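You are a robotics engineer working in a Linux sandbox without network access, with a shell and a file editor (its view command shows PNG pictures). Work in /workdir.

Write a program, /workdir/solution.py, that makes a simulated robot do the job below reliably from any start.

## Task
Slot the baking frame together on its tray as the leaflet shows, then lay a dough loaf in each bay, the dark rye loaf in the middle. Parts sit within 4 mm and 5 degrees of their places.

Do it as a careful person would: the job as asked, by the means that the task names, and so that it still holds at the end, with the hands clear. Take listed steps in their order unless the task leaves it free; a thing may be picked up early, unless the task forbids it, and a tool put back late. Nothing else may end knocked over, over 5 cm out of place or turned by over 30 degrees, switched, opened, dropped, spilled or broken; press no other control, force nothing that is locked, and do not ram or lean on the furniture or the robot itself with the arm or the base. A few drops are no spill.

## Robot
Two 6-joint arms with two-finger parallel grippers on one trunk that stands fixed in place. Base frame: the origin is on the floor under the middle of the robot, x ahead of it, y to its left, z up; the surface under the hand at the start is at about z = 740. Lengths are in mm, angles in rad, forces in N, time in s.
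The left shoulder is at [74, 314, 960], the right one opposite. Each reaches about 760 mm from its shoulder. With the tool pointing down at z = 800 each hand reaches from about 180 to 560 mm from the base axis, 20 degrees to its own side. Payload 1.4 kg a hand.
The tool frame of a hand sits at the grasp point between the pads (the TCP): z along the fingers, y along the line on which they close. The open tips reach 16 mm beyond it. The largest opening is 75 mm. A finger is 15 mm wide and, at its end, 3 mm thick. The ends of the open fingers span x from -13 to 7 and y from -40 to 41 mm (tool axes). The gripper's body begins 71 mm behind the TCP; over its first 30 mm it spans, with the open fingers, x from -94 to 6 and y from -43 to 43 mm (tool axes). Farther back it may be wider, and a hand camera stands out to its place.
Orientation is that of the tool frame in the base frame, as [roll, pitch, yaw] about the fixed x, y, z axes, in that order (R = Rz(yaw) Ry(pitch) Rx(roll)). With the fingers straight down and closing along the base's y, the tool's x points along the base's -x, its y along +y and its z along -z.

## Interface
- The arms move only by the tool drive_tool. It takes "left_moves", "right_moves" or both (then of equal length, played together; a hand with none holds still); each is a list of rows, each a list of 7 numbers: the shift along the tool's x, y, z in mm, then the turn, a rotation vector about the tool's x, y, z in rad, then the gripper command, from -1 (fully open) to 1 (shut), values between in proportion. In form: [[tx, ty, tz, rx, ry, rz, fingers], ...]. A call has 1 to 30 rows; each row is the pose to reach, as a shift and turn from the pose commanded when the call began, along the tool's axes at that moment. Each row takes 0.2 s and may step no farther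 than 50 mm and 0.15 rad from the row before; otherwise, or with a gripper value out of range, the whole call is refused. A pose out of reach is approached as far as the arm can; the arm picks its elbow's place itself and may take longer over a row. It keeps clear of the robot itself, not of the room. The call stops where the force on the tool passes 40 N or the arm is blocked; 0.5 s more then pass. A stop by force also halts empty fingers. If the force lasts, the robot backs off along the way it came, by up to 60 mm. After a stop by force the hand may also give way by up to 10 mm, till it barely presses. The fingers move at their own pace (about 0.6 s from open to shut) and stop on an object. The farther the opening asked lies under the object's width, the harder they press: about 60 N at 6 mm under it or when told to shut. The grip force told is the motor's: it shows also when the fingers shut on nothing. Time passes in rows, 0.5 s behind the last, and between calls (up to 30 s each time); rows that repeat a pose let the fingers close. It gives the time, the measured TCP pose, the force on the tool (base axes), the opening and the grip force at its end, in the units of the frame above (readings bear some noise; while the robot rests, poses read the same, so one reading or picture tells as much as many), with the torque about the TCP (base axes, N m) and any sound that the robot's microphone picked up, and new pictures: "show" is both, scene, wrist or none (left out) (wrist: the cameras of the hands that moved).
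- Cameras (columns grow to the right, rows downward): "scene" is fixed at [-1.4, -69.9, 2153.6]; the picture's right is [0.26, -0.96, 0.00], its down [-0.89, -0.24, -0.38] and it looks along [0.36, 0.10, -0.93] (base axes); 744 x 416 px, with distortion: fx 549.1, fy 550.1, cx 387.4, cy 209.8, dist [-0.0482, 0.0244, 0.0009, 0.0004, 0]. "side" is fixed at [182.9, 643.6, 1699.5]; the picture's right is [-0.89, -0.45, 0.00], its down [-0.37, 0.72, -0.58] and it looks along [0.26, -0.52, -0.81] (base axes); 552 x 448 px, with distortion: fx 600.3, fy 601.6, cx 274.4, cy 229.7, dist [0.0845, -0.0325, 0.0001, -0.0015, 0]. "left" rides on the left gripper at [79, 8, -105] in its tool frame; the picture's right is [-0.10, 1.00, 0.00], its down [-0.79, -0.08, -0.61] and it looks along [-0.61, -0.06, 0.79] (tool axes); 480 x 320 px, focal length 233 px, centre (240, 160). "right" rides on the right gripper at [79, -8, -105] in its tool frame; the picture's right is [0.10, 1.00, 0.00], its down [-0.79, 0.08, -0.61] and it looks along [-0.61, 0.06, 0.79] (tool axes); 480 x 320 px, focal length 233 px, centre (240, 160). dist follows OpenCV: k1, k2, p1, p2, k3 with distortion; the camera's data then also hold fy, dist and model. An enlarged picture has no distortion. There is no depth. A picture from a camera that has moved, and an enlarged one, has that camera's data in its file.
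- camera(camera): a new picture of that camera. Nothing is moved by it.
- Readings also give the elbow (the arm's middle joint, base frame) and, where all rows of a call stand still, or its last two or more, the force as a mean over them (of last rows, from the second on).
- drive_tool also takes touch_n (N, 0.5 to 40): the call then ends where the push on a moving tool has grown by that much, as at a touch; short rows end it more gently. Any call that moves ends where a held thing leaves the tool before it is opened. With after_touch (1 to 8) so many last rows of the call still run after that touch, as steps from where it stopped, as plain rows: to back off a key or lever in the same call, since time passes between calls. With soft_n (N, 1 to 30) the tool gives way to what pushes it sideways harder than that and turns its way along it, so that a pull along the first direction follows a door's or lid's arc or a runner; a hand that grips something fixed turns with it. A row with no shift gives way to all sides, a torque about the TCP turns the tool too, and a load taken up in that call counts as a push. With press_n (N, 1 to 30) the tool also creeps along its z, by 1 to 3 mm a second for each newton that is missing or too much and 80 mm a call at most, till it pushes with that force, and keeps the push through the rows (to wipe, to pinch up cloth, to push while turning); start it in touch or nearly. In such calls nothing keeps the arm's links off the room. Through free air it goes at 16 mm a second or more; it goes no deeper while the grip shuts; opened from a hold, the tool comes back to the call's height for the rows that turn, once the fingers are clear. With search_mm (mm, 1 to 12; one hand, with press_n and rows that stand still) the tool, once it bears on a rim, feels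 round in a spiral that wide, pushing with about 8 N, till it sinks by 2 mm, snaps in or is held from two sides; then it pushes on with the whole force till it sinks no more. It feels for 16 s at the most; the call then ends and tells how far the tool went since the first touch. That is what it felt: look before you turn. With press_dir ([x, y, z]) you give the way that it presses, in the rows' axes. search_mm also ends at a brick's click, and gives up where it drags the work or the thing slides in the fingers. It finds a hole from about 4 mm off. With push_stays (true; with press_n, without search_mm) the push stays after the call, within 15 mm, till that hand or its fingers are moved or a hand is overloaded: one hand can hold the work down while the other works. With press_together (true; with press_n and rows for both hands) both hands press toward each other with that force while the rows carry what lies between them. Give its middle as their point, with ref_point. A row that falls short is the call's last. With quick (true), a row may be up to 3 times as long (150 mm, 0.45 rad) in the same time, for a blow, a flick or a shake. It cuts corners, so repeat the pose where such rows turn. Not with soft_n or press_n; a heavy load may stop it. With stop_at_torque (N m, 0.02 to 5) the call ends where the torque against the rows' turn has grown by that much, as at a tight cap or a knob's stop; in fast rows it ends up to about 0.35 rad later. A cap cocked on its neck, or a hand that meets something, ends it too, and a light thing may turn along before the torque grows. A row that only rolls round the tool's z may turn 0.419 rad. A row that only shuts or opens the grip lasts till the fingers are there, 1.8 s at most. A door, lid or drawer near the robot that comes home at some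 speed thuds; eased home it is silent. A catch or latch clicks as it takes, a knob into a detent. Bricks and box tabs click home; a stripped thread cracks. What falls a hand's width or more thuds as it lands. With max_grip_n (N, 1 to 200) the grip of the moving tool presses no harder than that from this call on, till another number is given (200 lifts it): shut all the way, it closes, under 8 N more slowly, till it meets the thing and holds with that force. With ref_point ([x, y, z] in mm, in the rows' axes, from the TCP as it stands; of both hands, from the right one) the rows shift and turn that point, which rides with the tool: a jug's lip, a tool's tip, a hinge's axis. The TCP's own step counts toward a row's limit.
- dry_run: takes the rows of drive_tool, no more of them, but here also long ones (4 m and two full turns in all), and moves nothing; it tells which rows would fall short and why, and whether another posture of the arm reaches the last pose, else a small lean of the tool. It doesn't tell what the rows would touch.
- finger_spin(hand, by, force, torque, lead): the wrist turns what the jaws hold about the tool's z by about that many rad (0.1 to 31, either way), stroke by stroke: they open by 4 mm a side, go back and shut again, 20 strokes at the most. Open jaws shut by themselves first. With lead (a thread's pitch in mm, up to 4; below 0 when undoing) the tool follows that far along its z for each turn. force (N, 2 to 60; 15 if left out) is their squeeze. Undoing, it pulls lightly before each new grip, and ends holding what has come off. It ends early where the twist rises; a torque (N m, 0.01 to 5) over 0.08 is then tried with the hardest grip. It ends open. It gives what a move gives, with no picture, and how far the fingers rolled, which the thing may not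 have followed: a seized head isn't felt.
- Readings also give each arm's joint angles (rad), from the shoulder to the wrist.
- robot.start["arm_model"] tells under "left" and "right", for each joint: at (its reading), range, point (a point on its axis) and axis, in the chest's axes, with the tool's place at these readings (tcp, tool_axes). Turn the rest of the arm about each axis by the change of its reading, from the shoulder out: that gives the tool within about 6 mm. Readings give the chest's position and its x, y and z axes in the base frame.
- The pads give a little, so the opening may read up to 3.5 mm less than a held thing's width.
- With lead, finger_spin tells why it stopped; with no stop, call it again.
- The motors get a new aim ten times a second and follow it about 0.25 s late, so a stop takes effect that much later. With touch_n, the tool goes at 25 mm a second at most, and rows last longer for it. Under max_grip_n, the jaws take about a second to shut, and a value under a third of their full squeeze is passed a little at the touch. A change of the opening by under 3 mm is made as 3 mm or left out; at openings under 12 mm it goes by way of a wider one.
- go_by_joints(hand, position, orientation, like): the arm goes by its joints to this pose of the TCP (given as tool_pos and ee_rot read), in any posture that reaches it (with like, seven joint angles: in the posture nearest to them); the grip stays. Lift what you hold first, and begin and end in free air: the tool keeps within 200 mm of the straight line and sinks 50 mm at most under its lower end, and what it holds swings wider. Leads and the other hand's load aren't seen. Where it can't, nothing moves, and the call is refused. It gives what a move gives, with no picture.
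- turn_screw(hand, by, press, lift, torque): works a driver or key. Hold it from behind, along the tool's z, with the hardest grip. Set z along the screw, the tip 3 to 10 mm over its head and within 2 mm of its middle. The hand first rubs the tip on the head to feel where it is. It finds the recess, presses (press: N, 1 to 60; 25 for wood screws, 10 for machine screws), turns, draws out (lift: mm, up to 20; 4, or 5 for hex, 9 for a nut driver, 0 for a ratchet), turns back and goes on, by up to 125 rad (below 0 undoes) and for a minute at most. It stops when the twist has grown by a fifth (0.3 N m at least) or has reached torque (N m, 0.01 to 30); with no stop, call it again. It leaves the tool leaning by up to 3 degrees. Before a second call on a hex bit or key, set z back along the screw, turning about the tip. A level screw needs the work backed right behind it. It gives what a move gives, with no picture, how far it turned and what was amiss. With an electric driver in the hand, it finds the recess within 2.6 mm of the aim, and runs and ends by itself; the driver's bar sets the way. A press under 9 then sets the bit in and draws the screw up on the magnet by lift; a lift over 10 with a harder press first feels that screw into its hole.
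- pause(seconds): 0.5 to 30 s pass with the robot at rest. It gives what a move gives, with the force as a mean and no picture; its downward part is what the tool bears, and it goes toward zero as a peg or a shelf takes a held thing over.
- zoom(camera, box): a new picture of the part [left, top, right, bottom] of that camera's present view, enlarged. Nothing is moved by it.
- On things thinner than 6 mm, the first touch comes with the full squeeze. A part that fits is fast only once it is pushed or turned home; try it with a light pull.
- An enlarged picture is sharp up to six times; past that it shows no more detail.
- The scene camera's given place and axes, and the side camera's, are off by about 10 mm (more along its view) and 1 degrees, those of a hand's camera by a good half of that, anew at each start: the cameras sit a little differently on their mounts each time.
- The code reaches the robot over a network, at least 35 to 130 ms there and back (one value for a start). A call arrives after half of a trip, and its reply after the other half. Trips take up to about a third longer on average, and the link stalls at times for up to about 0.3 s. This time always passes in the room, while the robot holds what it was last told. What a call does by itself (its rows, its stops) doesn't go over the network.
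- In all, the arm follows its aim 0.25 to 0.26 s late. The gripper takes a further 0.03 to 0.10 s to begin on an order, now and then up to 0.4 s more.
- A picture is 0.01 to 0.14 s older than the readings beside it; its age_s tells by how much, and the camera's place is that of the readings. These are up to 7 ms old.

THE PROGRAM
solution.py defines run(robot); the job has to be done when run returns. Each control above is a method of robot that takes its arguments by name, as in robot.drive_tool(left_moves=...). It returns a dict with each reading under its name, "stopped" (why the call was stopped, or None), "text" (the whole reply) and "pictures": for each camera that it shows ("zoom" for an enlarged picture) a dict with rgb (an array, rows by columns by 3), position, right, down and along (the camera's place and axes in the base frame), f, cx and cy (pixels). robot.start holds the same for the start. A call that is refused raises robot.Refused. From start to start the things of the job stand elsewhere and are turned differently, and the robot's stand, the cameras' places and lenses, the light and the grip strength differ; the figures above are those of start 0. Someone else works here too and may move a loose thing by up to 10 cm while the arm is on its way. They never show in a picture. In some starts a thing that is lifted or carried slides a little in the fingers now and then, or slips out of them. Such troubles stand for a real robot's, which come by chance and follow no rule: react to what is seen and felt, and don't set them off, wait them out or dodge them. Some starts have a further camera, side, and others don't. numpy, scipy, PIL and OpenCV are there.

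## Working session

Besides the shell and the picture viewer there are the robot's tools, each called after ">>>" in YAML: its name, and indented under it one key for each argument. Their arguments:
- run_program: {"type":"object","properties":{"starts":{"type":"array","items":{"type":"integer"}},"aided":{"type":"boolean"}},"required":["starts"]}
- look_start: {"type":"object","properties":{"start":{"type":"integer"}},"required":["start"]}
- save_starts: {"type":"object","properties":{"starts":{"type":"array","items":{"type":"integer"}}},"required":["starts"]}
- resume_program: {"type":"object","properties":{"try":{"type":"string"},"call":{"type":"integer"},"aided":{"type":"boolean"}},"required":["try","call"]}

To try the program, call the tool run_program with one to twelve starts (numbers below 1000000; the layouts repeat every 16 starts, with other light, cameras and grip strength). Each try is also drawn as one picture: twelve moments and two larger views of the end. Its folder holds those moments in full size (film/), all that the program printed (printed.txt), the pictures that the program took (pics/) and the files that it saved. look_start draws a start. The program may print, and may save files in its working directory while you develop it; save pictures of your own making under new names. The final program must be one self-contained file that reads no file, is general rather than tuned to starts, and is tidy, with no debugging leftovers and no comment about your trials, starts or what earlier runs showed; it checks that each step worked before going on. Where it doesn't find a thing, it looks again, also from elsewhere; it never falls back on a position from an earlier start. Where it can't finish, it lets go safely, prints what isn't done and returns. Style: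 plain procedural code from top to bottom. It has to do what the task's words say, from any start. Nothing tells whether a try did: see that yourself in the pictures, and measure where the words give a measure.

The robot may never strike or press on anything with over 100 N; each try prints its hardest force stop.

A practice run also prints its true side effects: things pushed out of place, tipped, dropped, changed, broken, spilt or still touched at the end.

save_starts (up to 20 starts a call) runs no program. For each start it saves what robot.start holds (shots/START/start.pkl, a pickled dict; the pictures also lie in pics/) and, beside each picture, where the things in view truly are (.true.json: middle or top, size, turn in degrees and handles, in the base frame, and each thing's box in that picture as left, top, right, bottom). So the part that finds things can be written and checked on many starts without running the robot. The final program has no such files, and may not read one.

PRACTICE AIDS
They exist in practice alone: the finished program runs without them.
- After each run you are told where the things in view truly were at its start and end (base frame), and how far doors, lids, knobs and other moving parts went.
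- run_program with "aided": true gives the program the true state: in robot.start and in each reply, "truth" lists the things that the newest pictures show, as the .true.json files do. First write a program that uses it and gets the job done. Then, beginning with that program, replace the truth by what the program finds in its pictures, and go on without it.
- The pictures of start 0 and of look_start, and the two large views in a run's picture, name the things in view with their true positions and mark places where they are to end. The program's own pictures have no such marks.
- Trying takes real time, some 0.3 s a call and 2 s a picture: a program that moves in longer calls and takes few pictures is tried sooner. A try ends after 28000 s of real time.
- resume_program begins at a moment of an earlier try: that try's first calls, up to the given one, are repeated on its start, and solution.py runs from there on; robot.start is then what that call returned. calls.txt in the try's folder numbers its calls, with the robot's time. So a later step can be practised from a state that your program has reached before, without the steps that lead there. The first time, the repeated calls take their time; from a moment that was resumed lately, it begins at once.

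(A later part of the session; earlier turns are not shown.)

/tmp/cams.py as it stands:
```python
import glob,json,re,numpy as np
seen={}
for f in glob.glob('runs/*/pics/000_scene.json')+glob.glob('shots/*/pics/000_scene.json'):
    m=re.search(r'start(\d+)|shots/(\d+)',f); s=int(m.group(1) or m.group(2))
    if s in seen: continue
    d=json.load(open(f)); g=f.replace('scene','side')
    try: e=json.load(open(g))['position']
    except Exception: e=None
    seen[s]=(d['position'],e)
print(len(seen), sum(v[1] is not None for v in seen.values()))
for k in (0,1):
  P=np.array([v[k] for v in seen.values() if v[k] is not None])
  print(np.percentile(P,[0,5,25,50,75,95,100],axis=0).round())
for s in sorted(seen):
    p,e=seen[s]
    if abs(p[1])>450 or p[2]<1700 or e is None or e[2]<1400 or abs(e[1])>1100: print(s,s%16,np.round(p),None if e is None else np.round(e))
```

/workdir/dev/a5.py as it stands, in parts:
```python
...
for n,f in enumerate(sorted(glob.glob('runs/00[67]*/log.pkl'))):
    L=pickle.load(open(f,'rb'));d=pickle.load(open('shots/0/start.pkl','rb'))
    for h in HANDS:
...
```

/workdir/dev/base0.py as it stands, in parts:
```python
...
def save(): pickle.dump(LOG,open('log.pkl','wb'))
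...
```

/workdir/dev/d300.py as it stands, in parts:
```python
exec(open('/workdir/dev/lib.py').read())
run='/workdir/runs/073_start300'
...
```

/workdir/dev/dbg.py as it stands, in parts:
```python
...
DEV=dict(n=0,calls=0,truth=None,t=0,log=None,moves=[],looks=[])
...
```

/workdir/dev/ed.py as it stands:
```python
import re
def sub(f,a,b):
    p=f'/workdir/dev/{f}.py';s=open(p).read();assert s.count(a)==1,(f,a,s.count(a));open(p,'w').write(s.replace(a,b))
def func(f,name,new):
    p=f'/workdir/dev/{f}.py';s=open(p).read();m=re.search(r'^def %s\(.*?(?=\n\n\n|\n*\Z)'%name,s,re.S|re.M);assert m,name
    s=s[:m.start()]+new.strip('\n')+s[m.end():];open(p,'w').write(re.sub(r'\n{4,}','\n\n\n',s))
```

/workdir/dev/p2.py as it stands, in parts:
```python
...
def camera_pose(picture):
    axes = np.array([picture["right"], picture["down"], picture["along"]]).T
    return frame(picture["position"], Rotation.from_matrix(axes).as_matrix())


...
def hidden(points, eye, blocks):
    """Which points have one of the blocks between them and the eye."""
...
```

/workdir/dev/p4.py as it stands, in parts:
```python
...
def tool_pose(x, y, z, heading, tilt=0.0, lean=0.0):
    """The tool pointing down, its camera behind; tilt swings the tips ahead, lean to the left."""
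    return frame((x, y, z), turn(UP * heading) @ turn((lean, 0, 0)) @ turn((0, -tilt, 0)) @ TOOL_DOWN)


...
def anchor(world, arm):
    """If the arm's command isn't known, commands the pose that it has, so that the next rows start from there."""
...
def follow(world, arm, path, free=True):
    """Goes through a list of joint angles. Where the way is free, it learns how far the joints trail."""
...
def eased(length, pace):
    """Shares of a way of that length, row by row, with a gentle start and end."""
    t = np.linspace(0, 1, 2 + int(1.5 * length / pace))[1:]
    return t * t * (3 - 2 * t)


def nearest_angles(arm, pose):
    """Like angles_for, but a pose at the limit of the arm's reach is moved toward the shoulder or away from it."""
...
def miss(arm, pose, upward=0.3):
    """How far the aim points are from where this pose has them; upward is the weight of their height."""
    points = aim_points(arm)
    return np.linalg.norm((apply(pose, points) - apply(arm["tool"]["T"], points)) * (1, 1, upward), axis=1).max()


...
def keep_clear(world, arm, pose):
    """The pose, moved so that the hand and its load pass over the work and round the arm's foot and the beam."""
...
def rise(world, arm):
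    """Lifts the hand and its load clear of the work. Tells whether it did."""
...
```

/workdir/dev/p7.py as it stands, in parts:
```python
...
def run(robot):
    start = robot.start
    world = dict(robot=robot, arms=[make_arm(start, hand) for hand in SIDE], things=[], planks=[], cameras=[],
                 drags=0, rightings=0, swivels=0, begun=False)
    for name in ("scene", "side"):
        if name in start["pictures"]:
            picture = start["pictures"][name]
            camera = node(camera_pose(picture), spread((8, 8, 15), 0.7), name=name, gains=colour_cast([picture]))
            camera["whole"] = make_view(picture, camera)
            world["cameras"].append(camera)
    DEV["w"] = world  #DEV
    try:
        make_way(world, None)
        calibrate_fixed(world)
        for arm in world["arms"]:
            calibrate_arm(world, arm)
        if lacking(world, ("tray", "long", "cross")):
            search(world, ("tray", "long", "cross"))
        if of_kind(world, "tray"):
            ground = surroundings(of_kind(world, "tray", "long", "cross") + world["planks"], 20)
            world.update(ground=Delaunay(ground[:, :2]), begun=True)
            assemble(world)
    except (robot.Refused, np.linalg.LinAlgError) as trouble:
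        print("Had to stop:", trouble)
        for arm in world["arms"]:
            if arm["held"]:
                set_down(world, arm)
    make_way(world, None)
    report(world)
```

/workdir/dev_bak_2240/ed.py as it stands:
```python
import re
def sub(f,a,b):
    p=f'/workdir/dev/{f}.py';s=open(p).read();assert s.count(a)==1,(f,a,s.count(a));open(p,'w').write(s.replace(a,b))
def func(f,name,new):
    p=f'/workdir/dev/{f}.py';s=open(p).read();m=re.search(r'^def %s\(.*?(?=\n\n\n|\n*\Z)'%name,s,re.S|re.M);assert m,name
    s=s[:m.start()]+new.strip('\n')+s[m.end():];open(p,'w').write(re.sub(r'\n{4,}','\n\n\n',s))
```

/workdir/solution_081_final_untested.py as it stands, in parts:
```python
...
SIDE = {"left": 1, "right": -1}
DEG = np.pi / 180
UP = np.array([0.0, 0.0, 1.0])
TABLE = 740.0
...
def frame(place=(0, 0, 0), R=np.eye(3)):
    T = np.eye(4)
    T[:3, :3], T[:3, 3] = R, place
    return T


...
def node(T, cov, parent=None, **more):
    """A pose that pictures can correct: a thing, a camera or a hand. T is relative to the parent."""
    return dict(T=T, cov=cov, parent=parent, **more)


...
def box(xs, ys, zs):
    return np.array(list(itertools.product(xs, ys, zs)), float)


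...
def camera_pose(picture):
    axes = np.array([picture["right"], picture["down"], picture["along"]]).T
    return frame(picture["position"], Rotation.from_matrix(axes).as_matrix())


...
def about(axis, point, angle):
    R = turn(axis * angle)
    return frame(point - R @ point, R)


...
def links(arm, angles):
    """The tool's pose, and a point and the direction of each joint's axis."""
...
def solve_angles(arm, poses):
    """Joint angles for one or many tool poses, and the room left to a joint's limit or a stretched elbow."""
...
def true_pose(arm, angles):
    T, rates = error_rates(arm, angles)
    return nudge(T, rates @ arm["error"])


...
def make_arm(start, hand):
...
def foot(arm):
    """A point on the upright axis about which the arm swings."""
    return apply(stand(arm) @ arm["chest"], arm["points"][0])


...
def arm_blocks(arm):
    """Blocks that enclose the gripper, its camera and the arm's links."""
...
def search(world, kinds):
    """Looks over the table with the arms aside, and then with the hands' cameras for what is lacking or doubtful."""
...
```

```bash
cd /workdir && python /tmp/cams.py
```

```text
160 160
[[ -70. -695. 1383.]
 [ -10. -304. 1768.]
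 [ 135. -129. 1821.]
 [ 229.   -6. 1853.]
 [ 400.  128. 2114.]
 [ 665.  307. 2180.]
 [ 753. 1053. 2208.]]
[[ -772. -1729.  1177.]
 [ -474. -1242.  1398.]
 [  -16.  -762.  1527.]
 [  180.  -531.  1665.]
 [  640.   662.  1875.]
 [  808.   991.  2233.]
 [  886.  1382.  2288.]]
11 11 [ 183. -201. 1844.] [  -17. -1441.  1797.]
14 14 [ 134.  101. 2134.] [ 232.  778. 1400.]
20 4 [  89.   86. 1810.] [-772. 1273. 2284.]
21 5 [ 223. -159. 1778.] [ 168. -766. 1383.]
132 4 [ 345.  415. 2111.] [  22.  716. 1381.]
160 0 [ 279.   50. 1836.] [ 195. 1129. 1574.]
182 6 [ 258. -112. 1800.] [  104. -1162.  2142.]
189 13 [ 162. -267. 1803.] [-133. 1280. 1790.]
300 12 [ -20.  -37. 2152.] [   -8. -1419.  1843.]
324 4 [ 398.  155. 1819.] [  -19. -1235.  1177.]
400 0 [ 235. -171. 1831.] [ 715. -705. 1399.]
403 3 [ -39. -216. 2160.] [ -30. -778. 1383.]
405 5 [ 595.  161. 2128.] [ -360. -1656.  2098.]
412 12 [ 132. -180. 1824.] [  148. -1429.  1897.]
420 4 [ 121. 1053. 1560.] [ -550. -1366.  1456.]
1018 10 [ 724.  107. 1804.] [  13. -792. 1374.]
3011 3 [ 506.   19. 1790.] [ 164. -873. 1338.]
3036 12 [ 160.  -71. 2137.] [ 177. -794. 1382.]
3084 12 [ 345. -399. 1825.] [   81. -1428.  1873.]
3148 12 [ 289.   27. 1878.] [ -314. -1729.  2131.]
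3200 0 [ 665.  -69. 1826.] [ -696. -1190.  2287.]
3203 3 [ 652. -695. 1559.] [  71.  661. 1811.]
3204 4 [ 133.  748. 1383.] [-289. -959. 1560.]
3222 6 [ 115.    2. 1840.] [  159. -1100.  2246.]
3223 7 [ 165.  -94. 1866.] [ -507. -1221.  1756.]
3226 10 [ 665.  389. 2124.] [  52. 1382. 1809.]
3227 11 [ 438.    6. 2207.] [ -322. -1650.  2252.]
3236 4 [ 383.  139. 1823.] [  28.  800. 1208.]
```

```bash
cd /workdir && python - <<'E'
from PIL import Image
ims=[Image.open(f'shots/{s}/pics/000_{c}.png').convert('RGB') for s in (3203,3204) for c in ('scene','side')]
W=Image.new('RGB',(744+552,448*2))
for k,i in enumerate(ims): W.paste(i,((k%2)*744,(k//2)*448))
W.save('/tmp/two.png')
import pickle
s=pickle.load(open('shots/3204/start.pkl','rb'))
print(s['arm_model']['left']['range'])
E
sed -n 1,251p dev/p2.py | grep -n "def \|^[A-Z_]* =" ; cat dev/lib.py | head -60
```

```text
[[-2.58309, 3.01942], [-1.53589, 2.05949], [0.0, 0.0], [0.03491, 3.05433], [-1.53589, 1.53589], [0.03491, 3.10669], [-2.05949, 2.05949]]
5:def colour_cast(pictures):
19:def camera_pose(picture):
24:def make_view(picture, camera, blocks=()):
31:def project(view, points):
36:def in_picture(view, pixels, margin=4):
41:def read_pixels(image, pixels):
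47:def ramp(x, zero, one):
51:def warmth(rgb):
55:def yellowness(rgb):
59:def brightness(rgb):
63:def likeness(colour, rgb):
79:def hidden(points, eye, blocks):
93:def blocks_of(things):
97:def visible_edges(view, thing, blocks):
125:def sightings(views, things, others):
132:def pixel_rates(seen, free):
149:def match_edges(seen, pixels, reach):
174:def joint_cov(free):
181:def coarse_fit(views, things, others, free, drift):
208:def fit(views, things, free, others=(), coarse=(), reaches=(5, 4, 3, 2, 2)):
import glob
for _f in sorted(glob.glob('/workdir/dev/p[0-9].py'))+['/workdir/dev/dbg.py']: exec(compile(open(_f).read(),_f,'exec'))
KIND={'frame baking tray':'tray','long frame side':'long','frame cross board':'cross','rye dough loaf':'rye','white dough loaf':'white','floured loaf board':'plank','baking frame leaflet':'leaflet'}
def rpose(r,h): return frame(r[h+'_tool_pos'],Rotation.from_euler('xyz',r[h+'_ee_rot']).as_matrix())
HANDS=tuple(SIDE)
import json,os
def loadpic(f):
    j=json.load(open(f[:-4]+'.json'));j['rgb']=cv2.imread(f)[:,:,::-1].copy();return j
def truth_of(s):
    d={}
    for f in glob.glob(f'/workdir/shots/{s%16}/pics/*.true.json'):
        for t in json.load(open(f))['things']: d[t['name'],tuple(t['centre'])]=t
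    return list(d.values())
def tnode(t,cov=None):
    k=KIND[t['name']];c=t['centre']
    return node(upright(c[0],c[1],740 if k in('long','cross','tray') and c[2]<769 else c[2]-t['size'][2]/2,t['yaw']*DEG),spread((1,1,.05),(.05,.05,1)) if cov is None else cov,shape=SHAPES[k],kind=k)
def callpics(run):
    calls=[l.split() for l in open(run+'/calls.txt') if l[0].isdigit()]
    cs=[int(c[0]) for c in calls if c[3] in('camera','zoom')]
    fs_=sorted([f for f in glob.glob(run+'/pics/*.png') if not os.path.basename(f).startswith('000_')],key=lambda f:int(os.path.basename(f).split('_')[0]))
    assert len(cs)==len(fs_),(len(cs),len(fs_))
    return dict(zip(cs,fs_))
def relook(run,c):
    """views and things of a logged look"""
    M,L=pickle.load(open(run+'/log.pkl','rb'));P=callpics(run);l=[l for l in L if l['c']==c][-1];n=len(l['cams']);views=[]
    for k,T in enumerate(l['cams']):
        f=P[[x for x in P if x<=c][k-n]];p=loadpic(f);name=f[:-4].split('_')[-1]
        if name=='zoom': name='scene' if T[2,3]>1950 else 'side'
        g=l['gains'][k] if 'gains' in l else colour_cast([loadpic(f'{run}/pics/000_{name}.png')]+([loadpic([x for x in P.values() if name in x][0])] if name in SIDE else []))
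        views.append(make_view(p,node(T,spread(1,.2),gains=g),l['screens'][k] if 'screens' in l else ()))
    return views,[node(T,None,kind=k,shape=SHAPES[k]) for k,T,h in l['things']]
```

View /tmp/two.png

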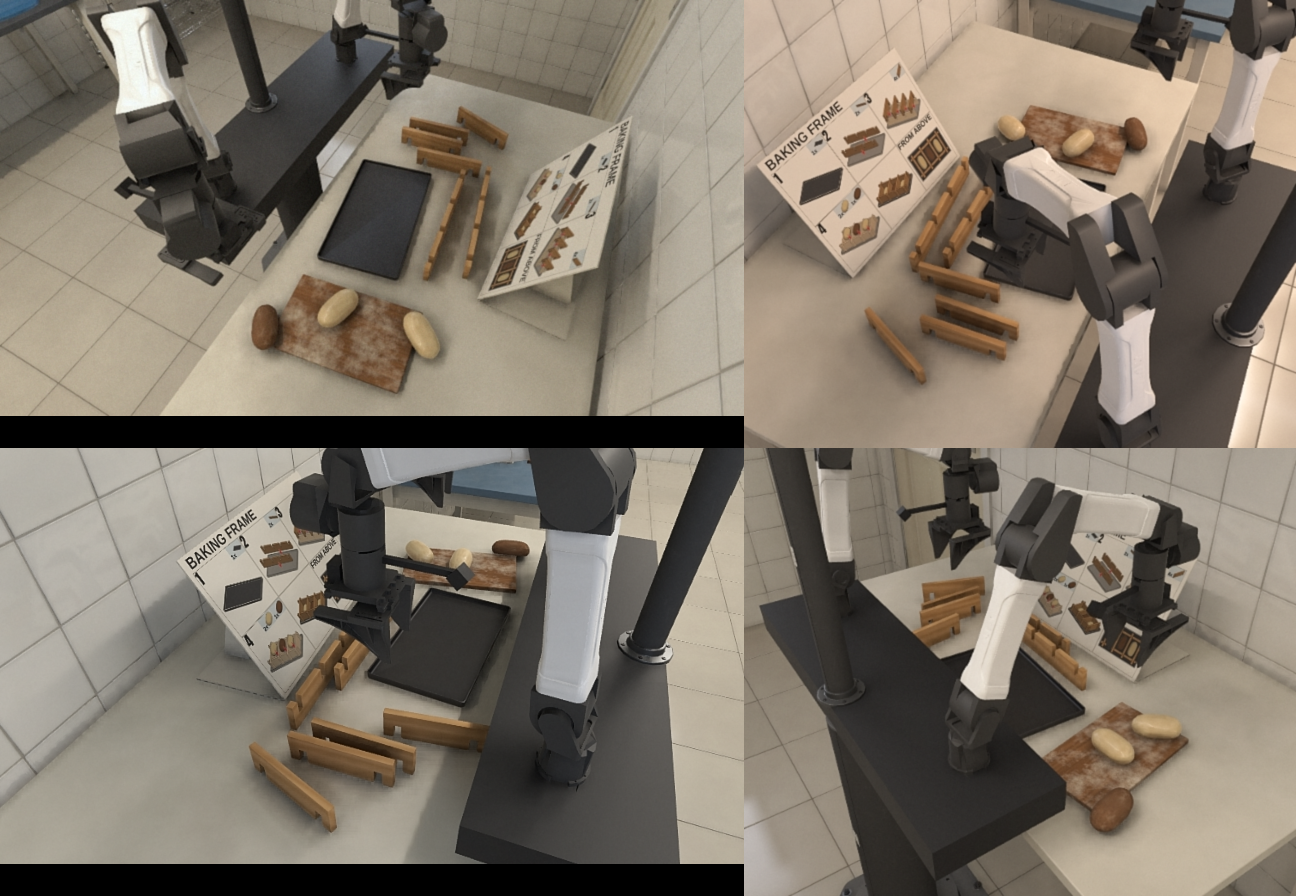

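```bash
cd /workdir && sed -n 75,97p dev/p2.py && cat > /tmp/park.py <<'E'
exec(open('/workdir/dev/lib.py').read())
import re,pickle
seen={}
for f in glob.glob('runs/*/pics/000_scene.json')+glob.glob('shots/*/pics/000_scene.json'):
    m=re.search(r'start(\d+)|shots/(\d+)',f); s=int(m.group(1) or m.group(2))
    if s not in seen: seen[s]=[np.array(json.load(open(f.replace('scene',c)))['position']) for c in('scene','side')]
st=pickle.load(open('shots/0/start.pkl','rb'))
arms=[make_arm(st,h) for h in SIDE]
AREA=box(np.arange(200,601,50),np.arange(-450,451,50),(TABLE+25,))
def blocks(arm,sw,r=246,z=230):
    s=SIDE[arm['hand']]
    p=foot(arm)[:2]+r*np.array([np.cos(sw*DEG),s*np.sin(sw*DEG)])
    pose=tool_pose(*p,TABLE+z,s*(sw-27)*DEG)
    a,room=solve_angles(arm,pose)
    assert room>0.05,(sw,room)
    return arm_blocks(dict(arm,angles=a,tool=node(pose,None)))
SW=(20,45,67,90,110,130)
B={(a['hand'],sw):blocks(a,sw) for a in arms for sw in SW}
print(foot(arms[0]))
rows={}
for s,eyes in seen.items():
    rows[s]=np.array([[[hidden(AREA,e,B[h,sw]).mean() for sw in SW] for e in eyes] for h in SIDE])
A=np.array(list(rows.values()))
print(A.mean(0).round(2))
for s,r in sorted(rows.items()):
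    if r[:,0,2].max()>0.12 or r[:,1,2].max()>0.42: print(s,s%16,seen[s][0].round(),seen[s][1].round(),'\n',(100*r.reshape(4,-1)).round().astype(int).tolist())
E
python /tmp/park.py
```

```text
        return ramp(warmth(rgb), 0.08, 0.3)
    return ramp(warmth(rgb), 0.15, 0.5) * ramp(rgb[..., 0], 12, 32)


def hidden(points, eye, blocks):
    """Which points have one of the blocks between them and the eye."""
    result = np.zeros(len(points), bool)
    rays = eye - points
    for block, normals, offsets in zip(blocks, *faces_of(blocks)):
        centre = block.mean(0)
        near = np.linalg.norm(np.cross(unit(rays), eye - centre), axis=1) < np.linalg.norm(block - centre, axis=1).max()
        which = np.flatnonzero(near & ~result)
        rate = rays[which] @ normals.T + 1e-9
        cut = (offsets - points[which] @ normals.T) / rate
        result[which] = np.where(rate < 0, cut, 0).max(1, initial=0) < np.where(rate > 0, cut, 1).min(1, initial=1)
    return result


def blocks_of(things):
    return [b for thing in things for b in apply(placed(thing), thing["shape"]["blocks"])]


def visible_edges(view, thing, blocks):
[ 59.98 300.02 919.1 ]
[[[0.04 0.01 0.01 0.   0.   0.  ]
  [0.13 0.11 0.06 0.03 0.01 0.01]]

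 [[0.04 0.01 0.   0.   0.   0.  ]
  [0.17 0.17 0.14 0.08 0.04 0.03]]]
10 10 [ 634.  284. 2163.] [-637. -965. 1922.] 
 [[6, 0, 0, 0, 0, 0], [1, 1, 1, 1, 1, 1], [1, 0, 0, 0, 0, 0], [33, 36, 47, 57, 56, 36]]
11 11 [ 183. -201. 1844.] [  -17. -1441.  1797.] 
 [[0, 0, 0, 0, 0, 0], [0, 0, 0, 0, 0, 0], [9, 1, 0, 0, 0, 0], [45, 57, 49, 16, 1, 1]]
13 13 [ 715.  184. 2119.] [-530. -940. 2043.] 
 [[4, 0, 0, 0, 0, 0], [1, 1, 0, 0, 1, 1], [1, 0, 0, 0, 0, 0], [36, 42, 50, 52, 37, 22]]
20 4 [  89.   86. 1810.] [-772. 1273. 2284.] 
 [[6, 0, 0, 0, 0, 0], [35, 43, 52, 54, 39, 22], [1, 0, 0, 0, 0, 0], [1, 1, 0, 1, 1, 1]]
21 5 [ 223. -159. 1778.] [ 168. -766. 1383.] 
 [[0, 0, 0, 0, 0, 0], [0, 0, 0, 0, 0, 0], [7, 0, 0, 0, 0, 0], [54, 81, 79, 0, 0, 0]]
132 4 [ 345.  415. 2111.] [  22.  716. 1381.] 
 [[12, 2, 0, 0, 0, 0], [48, 74, 95, 95, 6, 5], [0, 0, 0, 0, 0, 0], [0, 0, 0, 0, 0, 0]]
133 5 [ 257.   -4. 1867.] [-223. -671. 1859.] 
 [[2, 0, 0, 0, 0, 0], [0, 0, 0, 0, 0, 0], [2, 0, 0, 0, 0, 0], [40, 43, 42, 32, 22, 13]]
138 10 [ 622.   19. 2205.] [ -415. -1018.  2065.] 
 [[4, 0, 0, 0, 0, 0], [1, 0, 0, 0, 0, 0], [3, 0, 0, 0, 0, 0], [40, 49, 53, 44, 28, 16]]
189 13 [ 162. -267. 1803.] [-133. 1280. 1790.] 
 [[0, 0, 0, 0, 0, 0], [53, 66, 68, 36, 8, 8], [15, 2, 0, 0, 0, 0], [0, 0, 0, 0, 0, 0]]
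300 12 [ -20.  -37. 2152.] [   -8. -1419.  1843.] 
 [[5, 1, 0, 0, 0, 0], [0, 0, 0, 0, 0, 0], [8, 2, 1, 0, 0, 0], [47, 58, 47, 13, 1, 1]]
301 13 [  57.  276. 2112.] [-472.  882. 2026.] 
 [[15, 4, 1, 0, 0, 0], [37, 44, 49, 44, 35, 20], [1, 0, 0, 0, 0, 0], [1, 0, 0, 0, 0, 1]]
312 8 [ 516.   44. 1860.] [-315. -605. 1811.] 
 [[2, 0, 0, 0, 0, 0], [1, 1, 0, 0, 0, 0], [2, 0, 0, 0, 0, 0], [36, 42, 43, 38, 33, 23]]
403 3 [ -39. -216. 2160.] [ -30. -778. 1383.] 
 [[2, 0, 0, 0, 0, 0], [0, 0, 0, 0, 0, 0], [15, 5, 2, 2, 1, 0], [40, 60, 91, 92, 17, 11]]
405 5 [ 595.  161. 2128.] [ -360. -1656.  2098.] 
 [[4, 0, 0, 0, 0, 0], [0, 0, 0, 0, 0, 0], [2, 0, 0, 0, 0, 0], [50, 63, 65, 44, 18, 15]]
411 11 [  62. -333. 2156.] [  79. -797. 1418.] 
 [[0, 0, 0, 0, 0, 0], [0, 0, 0, 0, 0, 0], [16, 6, 1, 0, 0, 0], [50, 76, 94, 29, 0, 0]]
413 13 [ 406.  411. 2103.] [ 122. -802. 1432.] 
 [[12, 2, 0, 0, 0, 0], [0, 0, 0, 0, 0, 0], [0, 0, 0, 0, 0, 0], [54, 79, 84, 0, 0, 0]]
420 4 [ 121. 1053. 1560.] [ -550. -1366.  1456.] 
 [[50, 66, 51, 0, 0, 0], [0, 0, 0, 0, 0, 0], [0, 0, 0, 0, 0, 0], [25, 27, 36, 48, 48, 31]]
429 13 [ 595.  -63. 1815.] [ -15. -757. 1412.] 
 [[1, 0, 0, 0, 0, 0], [0, 0, 0, 0, 0, 0], [2, 0, 0, 0, 0, 0], [50, 73, 94, 93, 12, 9]]
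1000 8 [ 663.   -1. 1843.] [ -44. -531. 1592.] 
 [[1, 0, 0, 0, 0, 0], [0, 0, 0, 0, 0, 0], [1, 0, 0, 0, 0, 0], [53, 55, 48, 28, 18, 11]]
1018 10 [ 724.  107. 1804.] [  13. -792. 1374.] 
 [[2, 0, 0, 0, 0, 0], [0, 0, 0, 0, 0, 0], [1, 0, 0, 0, 0, 0], [35, 63, 92, 82, 4, 4]]
3011 3 [ 506.   19. 1790.] [ 164. -873. 1338.] 
 [[2, 0, 0, 0, 0, 0], [0, 0, 0, 0, 0, 0], [2, 0, 0, 0, 0, 0], [39, 59, 64, 0, 0, 0]]
3036 12 [ 160.  -71. 2137.] [ 177. -794. 1382.] 
 [[2, 0, 0, 0, 0, 0], [0, 0, 0, 0, 0, 0], [7, 1, 0, 0, 0, 0], [52, 79, 72, 0, 0, 0]]
3148 12 [ 289.   27. 1878.] [ -314. -1729.  2131.] 
 [[2, 0, 0, 0, 0, 0], [0, 0, 0, 0, 0, 0], [2, 0, 0, 0, 0, 0], [52, 61, 59, 35, 13, 12]]
3200 0 [ 665.  -69. 1826.] [ -696. -1190.  2287.] 
 [[1, 0, 0, 0, 0, 0], [1, 1, 0, 1, 1, 1], [2, 0, 0, 0, 0, 0], [35, 41, 50, 46, 35, 20]]
3204 4 [ 133.  748. 1383.] [-289. -959. 1560.] 
 [[51, 82, 91, 0, 0, 0], [0, 0, 0, 0, 0, 0], [0, 0, 0, 0, 0, 0], [42, 52, 70, 84, 68, 35]]
3213 13 [ 577. -131. 2176.] [-168. 1058. 2046.] 
 [[1, 0, 0, 0, 0, 0], [46, 50, 42, 24, 8, 6], [4, 0, 0, 0, 0, 0], [0, 0, 0, 0, 0, 0]]
3223 7 [ 165.  -94. 1866.] [ -507. -1221.  1756.] 
 [[1, 0, 0, 0, 0, 0], [0, 0, 0, 0, 0, 0], [6, 0, 0, 0, 0, 0], [38, 43, 58, 70, 58, 32]]
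3227 11 [ 438.    6. 2207.] [ -322. -1650.  2252.] 
 [[4, 0, 0, 0, 0, 0], [0, 0, 0, 0, 0, 0], [4, 0, 0, 0, 0, 0], [53, 57, 53, 33, 14, 12]]
3236 4 [ 383.  139. 1823.] [  28.  800. 1208.] 
 [[5, 0, 0, 0, 0, 0], [18, 36, 70, 78, 2, 3], [0, 0, 0, 0, 0, 0], [0, 0, 0, 0, 0, 0]]
3237 5 [ 257.   30. 1832.] [  80. -666. 1449.] 
 [[2, 0, 0, 0, 0, 0], [0, 0, 0, 0, 0, 0], [2, 0, 0, 0, 0, 0], [70, 94, 85, 20, 0, 0]]
```

```bash
cd /workdir && cp -r dev dev_bak_0115 && cat dev/p6.py | sed -n 1,140p
```

```text
# ---------------------------------------------------------------- choosing a grip

BOARD_BITE = 15.0
LOAF_PINCH, LOAF_SQUEEZE, LOAF_CLASP = 3.0, 4.0, 5.0  # N; dough keeps a dent from about 7 N on
LOAF_RELEASE = 56.0
LOAF_TIPS = 9.0  # height of the fingertips on a loaf
LOAF_FALL = 15.0  # the fingers stop short in a bay, and the loaf sinks this much at most
FINGER_WAIST = (6, 0, -17)  # up to here the fingers, open round a loaf, fit into a bay
STANDING = 0.55  # the cosine of the slant beyond which a board counts as fallen
HALF_TURN = upright(0, 0, 0, np.pi)


def gripper_points(width):
    """Points on the edges of the fingers, the palm and the camera, in the tool's axes."""
    blocks = gripper_blocks(width)[:9]
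    edges = np.linspace(blocks[:, :4], blocks[:, 4:], 3).reshape(-1, 3)
    camera = np.linspace(HAND_CAMERA[[0, 1, 4, 5]], HAND_CAMERA[[2, 3, 6, 7]], 5).reshape(-1, 3)
    return np.vstack([edges, camera, np.linspace(blocks[8, 1], blocks[8, 3], 7)])


def board_grip(shift, tilt, lean):
    """The tool in a board's axes before and after the fingers shut; they swing the board into their own plane."""
    height = HEIGHT - BOARD_BITE
    return dict(take=tool_pose(-shift, 0, height * np.cos(lean) + 7 * abs(np.sin(lean)), 0, tilt, lean),
                held=tool_pose(-shift, 0, height, 0, tilt), span=THICK,
                opening=THICK / np.cos(lean) + 31 * abs(np.tan(lean)) + 14)


def leans_far(pose):
    return abs(pose[2, 1]) > 0.25


def loaf_grip(shift, tilt, lean, tips=LOAF_TIPS):
    """The tool in a loaf's axes, with the fingertips just under its belly."""
    height = max(tips, 23 * abs(np.sin(lean))) + 16 * np.cos(tilt) * np.cos(lean)
    back = shift + 12 * np.sin(tilt) - 8 * np.sin(lean) ** 2
    pose = tool_pose(-back, (LOAF_SIZE[2] / 2 - height) * np.tan(lean), height, 0, tilt, lean)
    opening = 60.0 if lean or tilt < -0.5 else 70.0
    squeeze = LOAF_CLASP if leans_far(pose) else LOAF_SQUEEZE
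    return dict(take=pose, held=pose, span=LOAF_SIZE[1], opening=opening, squeeze=squeeze)


def width_share(along):
    """How wide a loaf is that far from its middle, as a share of its width there."""
    return max(0.1, 1 - (abs(along) / 46.5) ** 2.5) ** 0.4


def end_grip(shift, tilt, lean):
    """A light grip near an end of a loaf, and where the tool is on the loaf once that has swung over in the fingers."""
    swung = loaf_grip(-shift, tilt - np.sign(shift) * 35 * DEG, 0, 12)
    return dict(loaf_grip(shift, tilt, lean, 12), held=swung["held"], opening=58.0, squeeze=LOAF_PINCH)


def flat_grip(shift, tilt, lean):
    """The tool over the middle of a fallen board, with a fingertip on either of its long edges."""
    height = 16 * np.cos(tilt) + 7 * abs(np.sin(tilt)) - THICK / 2
    pose = tool_pose(-shift - 12 * np.sin(tilt), 0, height, 0, tilt, lean)
    return dict(take=pose, held=pose, span=HEIGHT, opening=68.0)


def tooth_grip(end, side, heading, tilt, skew):
    """The tool over a fallen board, with one fingertip in its last slot and the other beyond its end."""
    tips = (end, side * (HEIGHT - SLOT_DEPTH) / 2, 1 - THICK / 2)
    take, held = (tool_pose(*tips, heading + angle, tilt) @ frame((-6, 0, -16)) for angle in (skew, 0))
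    opening, cost = TOOTH + 8.5, 4 + 6 * tilt + 20 * abs(skew)
    return dict(take=take, held=held, span=TOOTH, opening=opening, points=gripper_points(opening), cost=cost)


def stacked(grips):
    return {key: np.array([grip[key] for grip in grips]) for key in grips[0]}


def grip_table(make_grip, shifts, scale, tilts, leans):
    """The ways to take a thing, from either end, and what speaks against each. The first shift is the best."""
    grips = []
    for shift, tilt, lean in itertools.product(shifts, np.array(tilts) * DEG, np.array(leans) * DEG):
        grip = make_grip(shift, tilt, lean)
        grip["points"] = gripper_points(grip["opening"])
        slant = (tilt / 0.35) ** 2 + abs(lean) / 0.07 + 8 * (abs(lean) > 0.7)
        grip["cost"] = ((shift - shifts[0]) / scale) ** 2 + slant
        grips += [grip, dict(grip, take=HALF_TURN @ grip["take"], held=HALF_TURN @ grip["held"])]
    return stacked(grips)


TILTS, LEANS = (0, 8, 16, 24, 32, 39, 45, -8, -16, -24, -32, -39), range(-42, 43, 6)
GRIPS = {"long": grip_table(board_grip, (0, 20, -20, 70, 105), 35, TILTS, LEANS),
         "cross": grip_table(board_grip, (20, 5, -15, -35, 40), 35, TILTS, LEANS),
         **dict.fromkeys(LOAVES, grip_table(loaf_grip, (3, -2), 3, TILTS, LEANS))}
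END_GRIPS = grip_table(end_grip, (22, -22), 99, TILTS, LEANS)
FORKS = grip_table(lambda *how: dict(loaf_grip(*how), opening=OPEN), (3,), 3, (24, 32, 39, 45), range(-18, 19, 6))
FLAT_GRIPS = {"long": grip_table(flat_grip, (-20, 20, -70, 70, 105), 60, TILTS, (0, -6, 6)),
              "cross": grip_table(flat_grip, (-36, 42, -20, 20), 60, TILTS, (0, -6, 6))}


def pick(grips, which):
    return {key: values[which] for key, values in grips.items()}


def stance(thing, slight=0.1):
    """The pose in which a thing is taken. A loaf's roll, and a slight pitch, show too little to go by them."""
    T = thing["T"]
    if not is_loaf(thing):
        return T
    pitch = -np.arcsin(T[2, 0]) * (abs(T[2, 0]) > slight)
    return frame(middle(thing), turn(UP * yaw_of(T)) @ turn((0, pitch, 0))) @ frame(-UP * LOAF_SIZE[2] / 2)


def pose_costs(world, arm, thing, poses, points, least_room=0.07, lift=30):
    """What speaks against each tool pose: little room for the joints, there or that much higher, and things near."""
    read = inverse(stand(arm)) @ poses
    room = np.minimum(solve_angles(arm, read)[1], solve_angles(arm, raised(read, lift))[1] + 0.02)
    costs = np.where(room > least_room, 4 * ramp(room, 0.25, 0.07) ** 2, np.inf)
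    which = np.flatnonzero(room > least_room)
    poses, points = poses[which], np.broadcast_to(points, (len(poses),) + points.shape[-2:])[which]
    cloud = points @ poses[:, :3, :3].swapaxes(1, 2) + poses[:, None, :3, 3]
    back = poses[:, None, :3, 2] / poses[:, None, 2:3, 2]
    heights = cloud[..., 2] - floor_at(world, cloud) + 7 * (points[..., 2] > 10)
    gaps = [np.maximum(heights, np.where(is_loaf(thing) & (points[..., 2] > 0), -2, -np.inf))]
    gaps += [np.linalg.norm((cloud + 30 * back - foot(arm))[..., :2], axis=-1) - 75]
    gaps += [distance_to(t, cloud) for t in others_than(world, thing)
             if t["kind"] != "tray" and distance_to(t, poses[:, :3, 3]).min(initial=999) < 160]
    gap = np.min(gaps, (0, 2), initial=99)
    costs[which] += np.where(gap > -3, 3 * (np.maximum(0, 7 - gap) / 5) ** 2, np.inf)
    gap = np.min([distance_to(beam(arm), cloud + height * back) for height in (0, 25, 50)], (0, 2), initial=99)
    costs[which] += np.where(gap > 11, 25 * ramp(gap, 25, 11), np.inf)
    return costs


def swing_cost(thing, start, goal):
    return (np.linalg.norm(step_between(start, goal)[3:]) * thing["shape"]["size"][0] / 250) ** 2


def grips_for(thing, snug):
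    """A snug goal leaves the fingers just their own room, so the tool may not lean there, nor tilt far."""
    grips = GRIPS[thing["kind"]]
    tilt, lean = -np.arcsin(grips["take"][:, 2, :2].T) / DEG
    plain = (abs(tilt) < 25) & (abs(lean) < 1) & (tilt > (-9 if is_loaf(thing) else -25))
    return pick(grips, plain) if snug else grips
```

```bash
cd /workdir && python - <<'E'
exec(open('/workdir/dev/ed.py').read())
func('p4','travel','''def straight_way(world, arm, first, last):
    """Joint angles along the line between two postures, or along a curve where that line is out of reach."""
    start, end = true_pose(arm, first)[:3, 3], true_pose(arm, last)[:3, 3]
    path = []
    for share in eased(max(np.linalg.norm(end - start), 250 * abs(last - first).max()), 32):
        curved = true_pose(arm, first + share * (last - first))
        straight = frame(start + share * (end - start), curved[:3, :3])
        angles, room = nearest_angles(arm, keep_clear(world, arm, straight))
        path.append(angles if room > 0 else nearest_angles(arm, keep_clear(world, arm, curved))[0])
    return path


def travel(world, arm, pose, opening=None):
    """Rises and goes across to the pose, or to above it, with the fingers taking a new opening.

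    The way to or from a place beside the arm's foot bends round that.
    """
    side = SIDE[arm["hand"]]
    for _ in range(1 if arm["held"] else 3):
        if not rise(world, arm):
            return False
        anchor(world, arm)
        arm["opening"] = opening or arm["opening"]
        first, last = arm["angles"], nearest_angles(arm, keep_clear(world, arm, pose))[0]
        bends = [np.r_[side * 65 * DEG, end[1:]] for end in (first, last) if side * end[0] > 80 * DEG]
        legs = zip([first] + bends, bends + [last])
        if follow(world, arm, [angles for leg in legs for angles in straight_way(world, arm, *leg)]):
            return True
    return False
''')
func('p4','park','''def parking_pose(world, arm):
    """A pose out of the other arm's way, swung back where the arm would else hide the work from a fixed camera."""
    side, work = SIDE[arm["hand"]], box(range(200, 601, 50), range(-450, 451, 50), (TABLE + 25,))
    swings = np.arange(4) * 21 * DEG
    aside = tool_pose(170, side * 540, TABLE + 230, side * 40 * DEG)
    poses = np.array([about(UP, foot(arm), side * swing) @ aside for swing in swings])
    costs = 0.2 * swings
    for k, pose in enumerate(poses):
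        blocks = arm_blocks(dict(arm, angles=solve_angles(arm, pose)[0], tool=node(pose, None)))
        costs[k] += sum(hidden(work, camera["T"][:3, 3], blocks).mean() for camera in world["cameras"])
    SAY("parking %s %s" % (arm["hand"], costs.round(2)))  #DEV
    return poses[costs.argmin()]


def park(world, arm):
    if miss(arm, arm["parking"]) > 40:
        travel(world, arm, arm["parking"])
''')
sub('p7','''    DEV["w"] = world  #DEV
''','''    DEV["w"] = world  #DEV
    for arm in world["arms"]:
        arm["parking"] = parking_pose(world, arm)
''')
E
grep -n "park" dev/p*.py dev/exp*.py dev/dbg.py | grep -v "^dev/p4"; cat > /tmp/park2.py <<'E'
exec(open('/workdir/dev/lib.py').read())
import pickle,collections
SAY=lambda *a:None
cnt=collections.Counter()
for f in sorted(glob.glob('shots/*/start.pkl')):
    st=pickle.load(open(f,'rb'))
    arms=[make_arm(st,h) for h in SIDE]
    w=dict(cameras=[node(camera_pose(st['pictures'][n]),None) for n in('scene','side')],things=[],arms=arms,planks=[])
    out=[]
    for a in arms:
        p=parking_pose(w,a);ang,room=solve_angles(a,p);out.append(int(ang[0]/DEG));assert room>.1
    cnt[tuple(out)]+=1
    if f.split('/')[1] in('3204','3203','3236','3237','3223'): print(f,out)
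print(cnt)
a=arms[0]
p=about(UP,foot(a),63*DEG)@tool_pose(170,540,970,40*DEG)
first=solve_angles(a,p)[0];last=solve_angles(a,tool_pose(310,-100,880,0))[0]
b=np.r_[65*DEG,first[1:]]
for leg in((first,b),(b,last)):
    for q in straight_way(w,a,*leg): print((q/DEG).round(),links(a,q)[0][:3,3].round())
E
python /tmp/park2.py
```

```text
dev/p5.py:366:            park(world, other)
dev/p7.py:729:        arm["parking"] = parking_pose(world, arm)
shots/3203/start.pkl [82, -61]
shots/3204/start.pkl [103, -124]
shots/3223/start.pkl [61, -61]
shots/3236/start.pkl [103, -61]
shots/3237/start.pkl [61, -103]
Counter({(61, -61): 51, (82, -61): 15, (61, -82): 14, (61, -103): 6, (103, -61): 5, (61, -124): 3, (124, -61): 1, (103, -124): 1})
[124.   7.  10. -16.   0. -22.] [-100.  508.  970.]
[121.   5.  11. -17.  -0. -22.] [-87. 510. 970.]
[117.   4.  13. -17.   0. -22.] [-69. 513. 970.]
[112.   2.  15. -17.  -0. -22.] [-45. 516. 970.]
[105.   0.  16. -17.  -0. -22.] [-18. 520. 970.]
[ 98.  -0.  17. -17.   0. -22.] [ 11. 524. 970.]
[ 91.  -0.  17. -17.   0. -21.] [ 41. 529. 970.]
[ 84.   0.  16. -17.  -0. -21.] [ 70. 533. 970.]
[ 77.   2.  15. -17.   0. -21.] [ 98. 537. 970.]
[ 72.   4.  13. -17.  -0. -21.] [121. 541. 970.]
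[ 68.   5.  11. -17.   0. -21.] [140. 543. 970.]
[ 66.   7.  10. -16.   0. -22.] [152. 545. 970.]
[ 65.   7.   9. -16.   0. -22.] [156. 546. 970.]
[ 65.   7.  10. -16.   0. -22.] [157. 544. 970.]
[ 64.   6.  11. -17.   0. -21.] [158. 539. 969.]
[ 63.   4.  13. -17.  -0. -21.] [160. 530. 968.]
[ 61.   2.  15. -18.   0. -20.] [163. 518. 966.]
[ 59.  -0.  18. -18.   0. -18.] [166. 504. 964.]
[ 56.  -3.  21. -19.   0. -17.] [171. 486. 962.]
[ 52.  -6.  25. -19.  -0. -14.] [175. 467. 959.]
[ 48.  -7.  27. -20.   0. -11.] [184. 449. 956.]
[ 42.  -7.  28. -20.   0.  -7.] [199. 434. 953.]
[ 35.  -7.  29. -21.   0.  -2.] [215. 413. 949.]
[ 27.  -7.  29. -22.  -0.   4.] [232. 386. 945.]
[ 18.  -7.  30. -23.   0.  11.] [246. 353. 942.]
[  9.  -7.  31. -24.  -0.  19.] [252. 316. 938.]
[ -0.  -9.  33. -25.   0.  26.] [248. 280. 933.]
[ -9. -10.  35. -25.  -0.  32.] [237. 250. 929.]
[-16.  -9.  36. -26.   0.  38.] [233. 223. 925.]
[-23.  -5.  33. -28.   0.  42.] [240. 193. 921.]
[-28.  -0.  30. -29.   0.  46.] [247. 163. 917.]
[-33.   5.  25. -30.  -0.  49.] [255. 133. 913.]
[-37.  10.  20. -30.  -0.  51.] [261. 104. 908.]
[-41.  15.  15. -30.  -0.  52.] [268.  76. 905.]
[-43.  20.   9. -29.   0.  53.] [274.  50. 901.]
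[-46.  25.   3. -28.   0.  54.] [280.  24. 897.]
[-47.  30.  -4. -26.  -0.  54.] [286.   1. 894.]
[-49.  35. -11. -24.   0.  54.] [291. -21. 891.]
[-50.  40. -18. -22.   0.  54.] [296. -41. 888.]
[-51.  44. -25. -19.   0.  54.] [300. -58. 886.]
[-52.  48. -32. -16.  -0.  54.] [303. -72. 884.]
[-53.  52. -39. -14.   0.  54.] [306. -84. 882.]
[-53.  56. -45. -11.  -0.  54.] [308. -93. 881.]
[-54.  58. -49.  -9.   0.  54.] [310. -98. 880.]
[-54.  59. -50.  -8.  -0.  54.] [ 310. -100.  880.]
```

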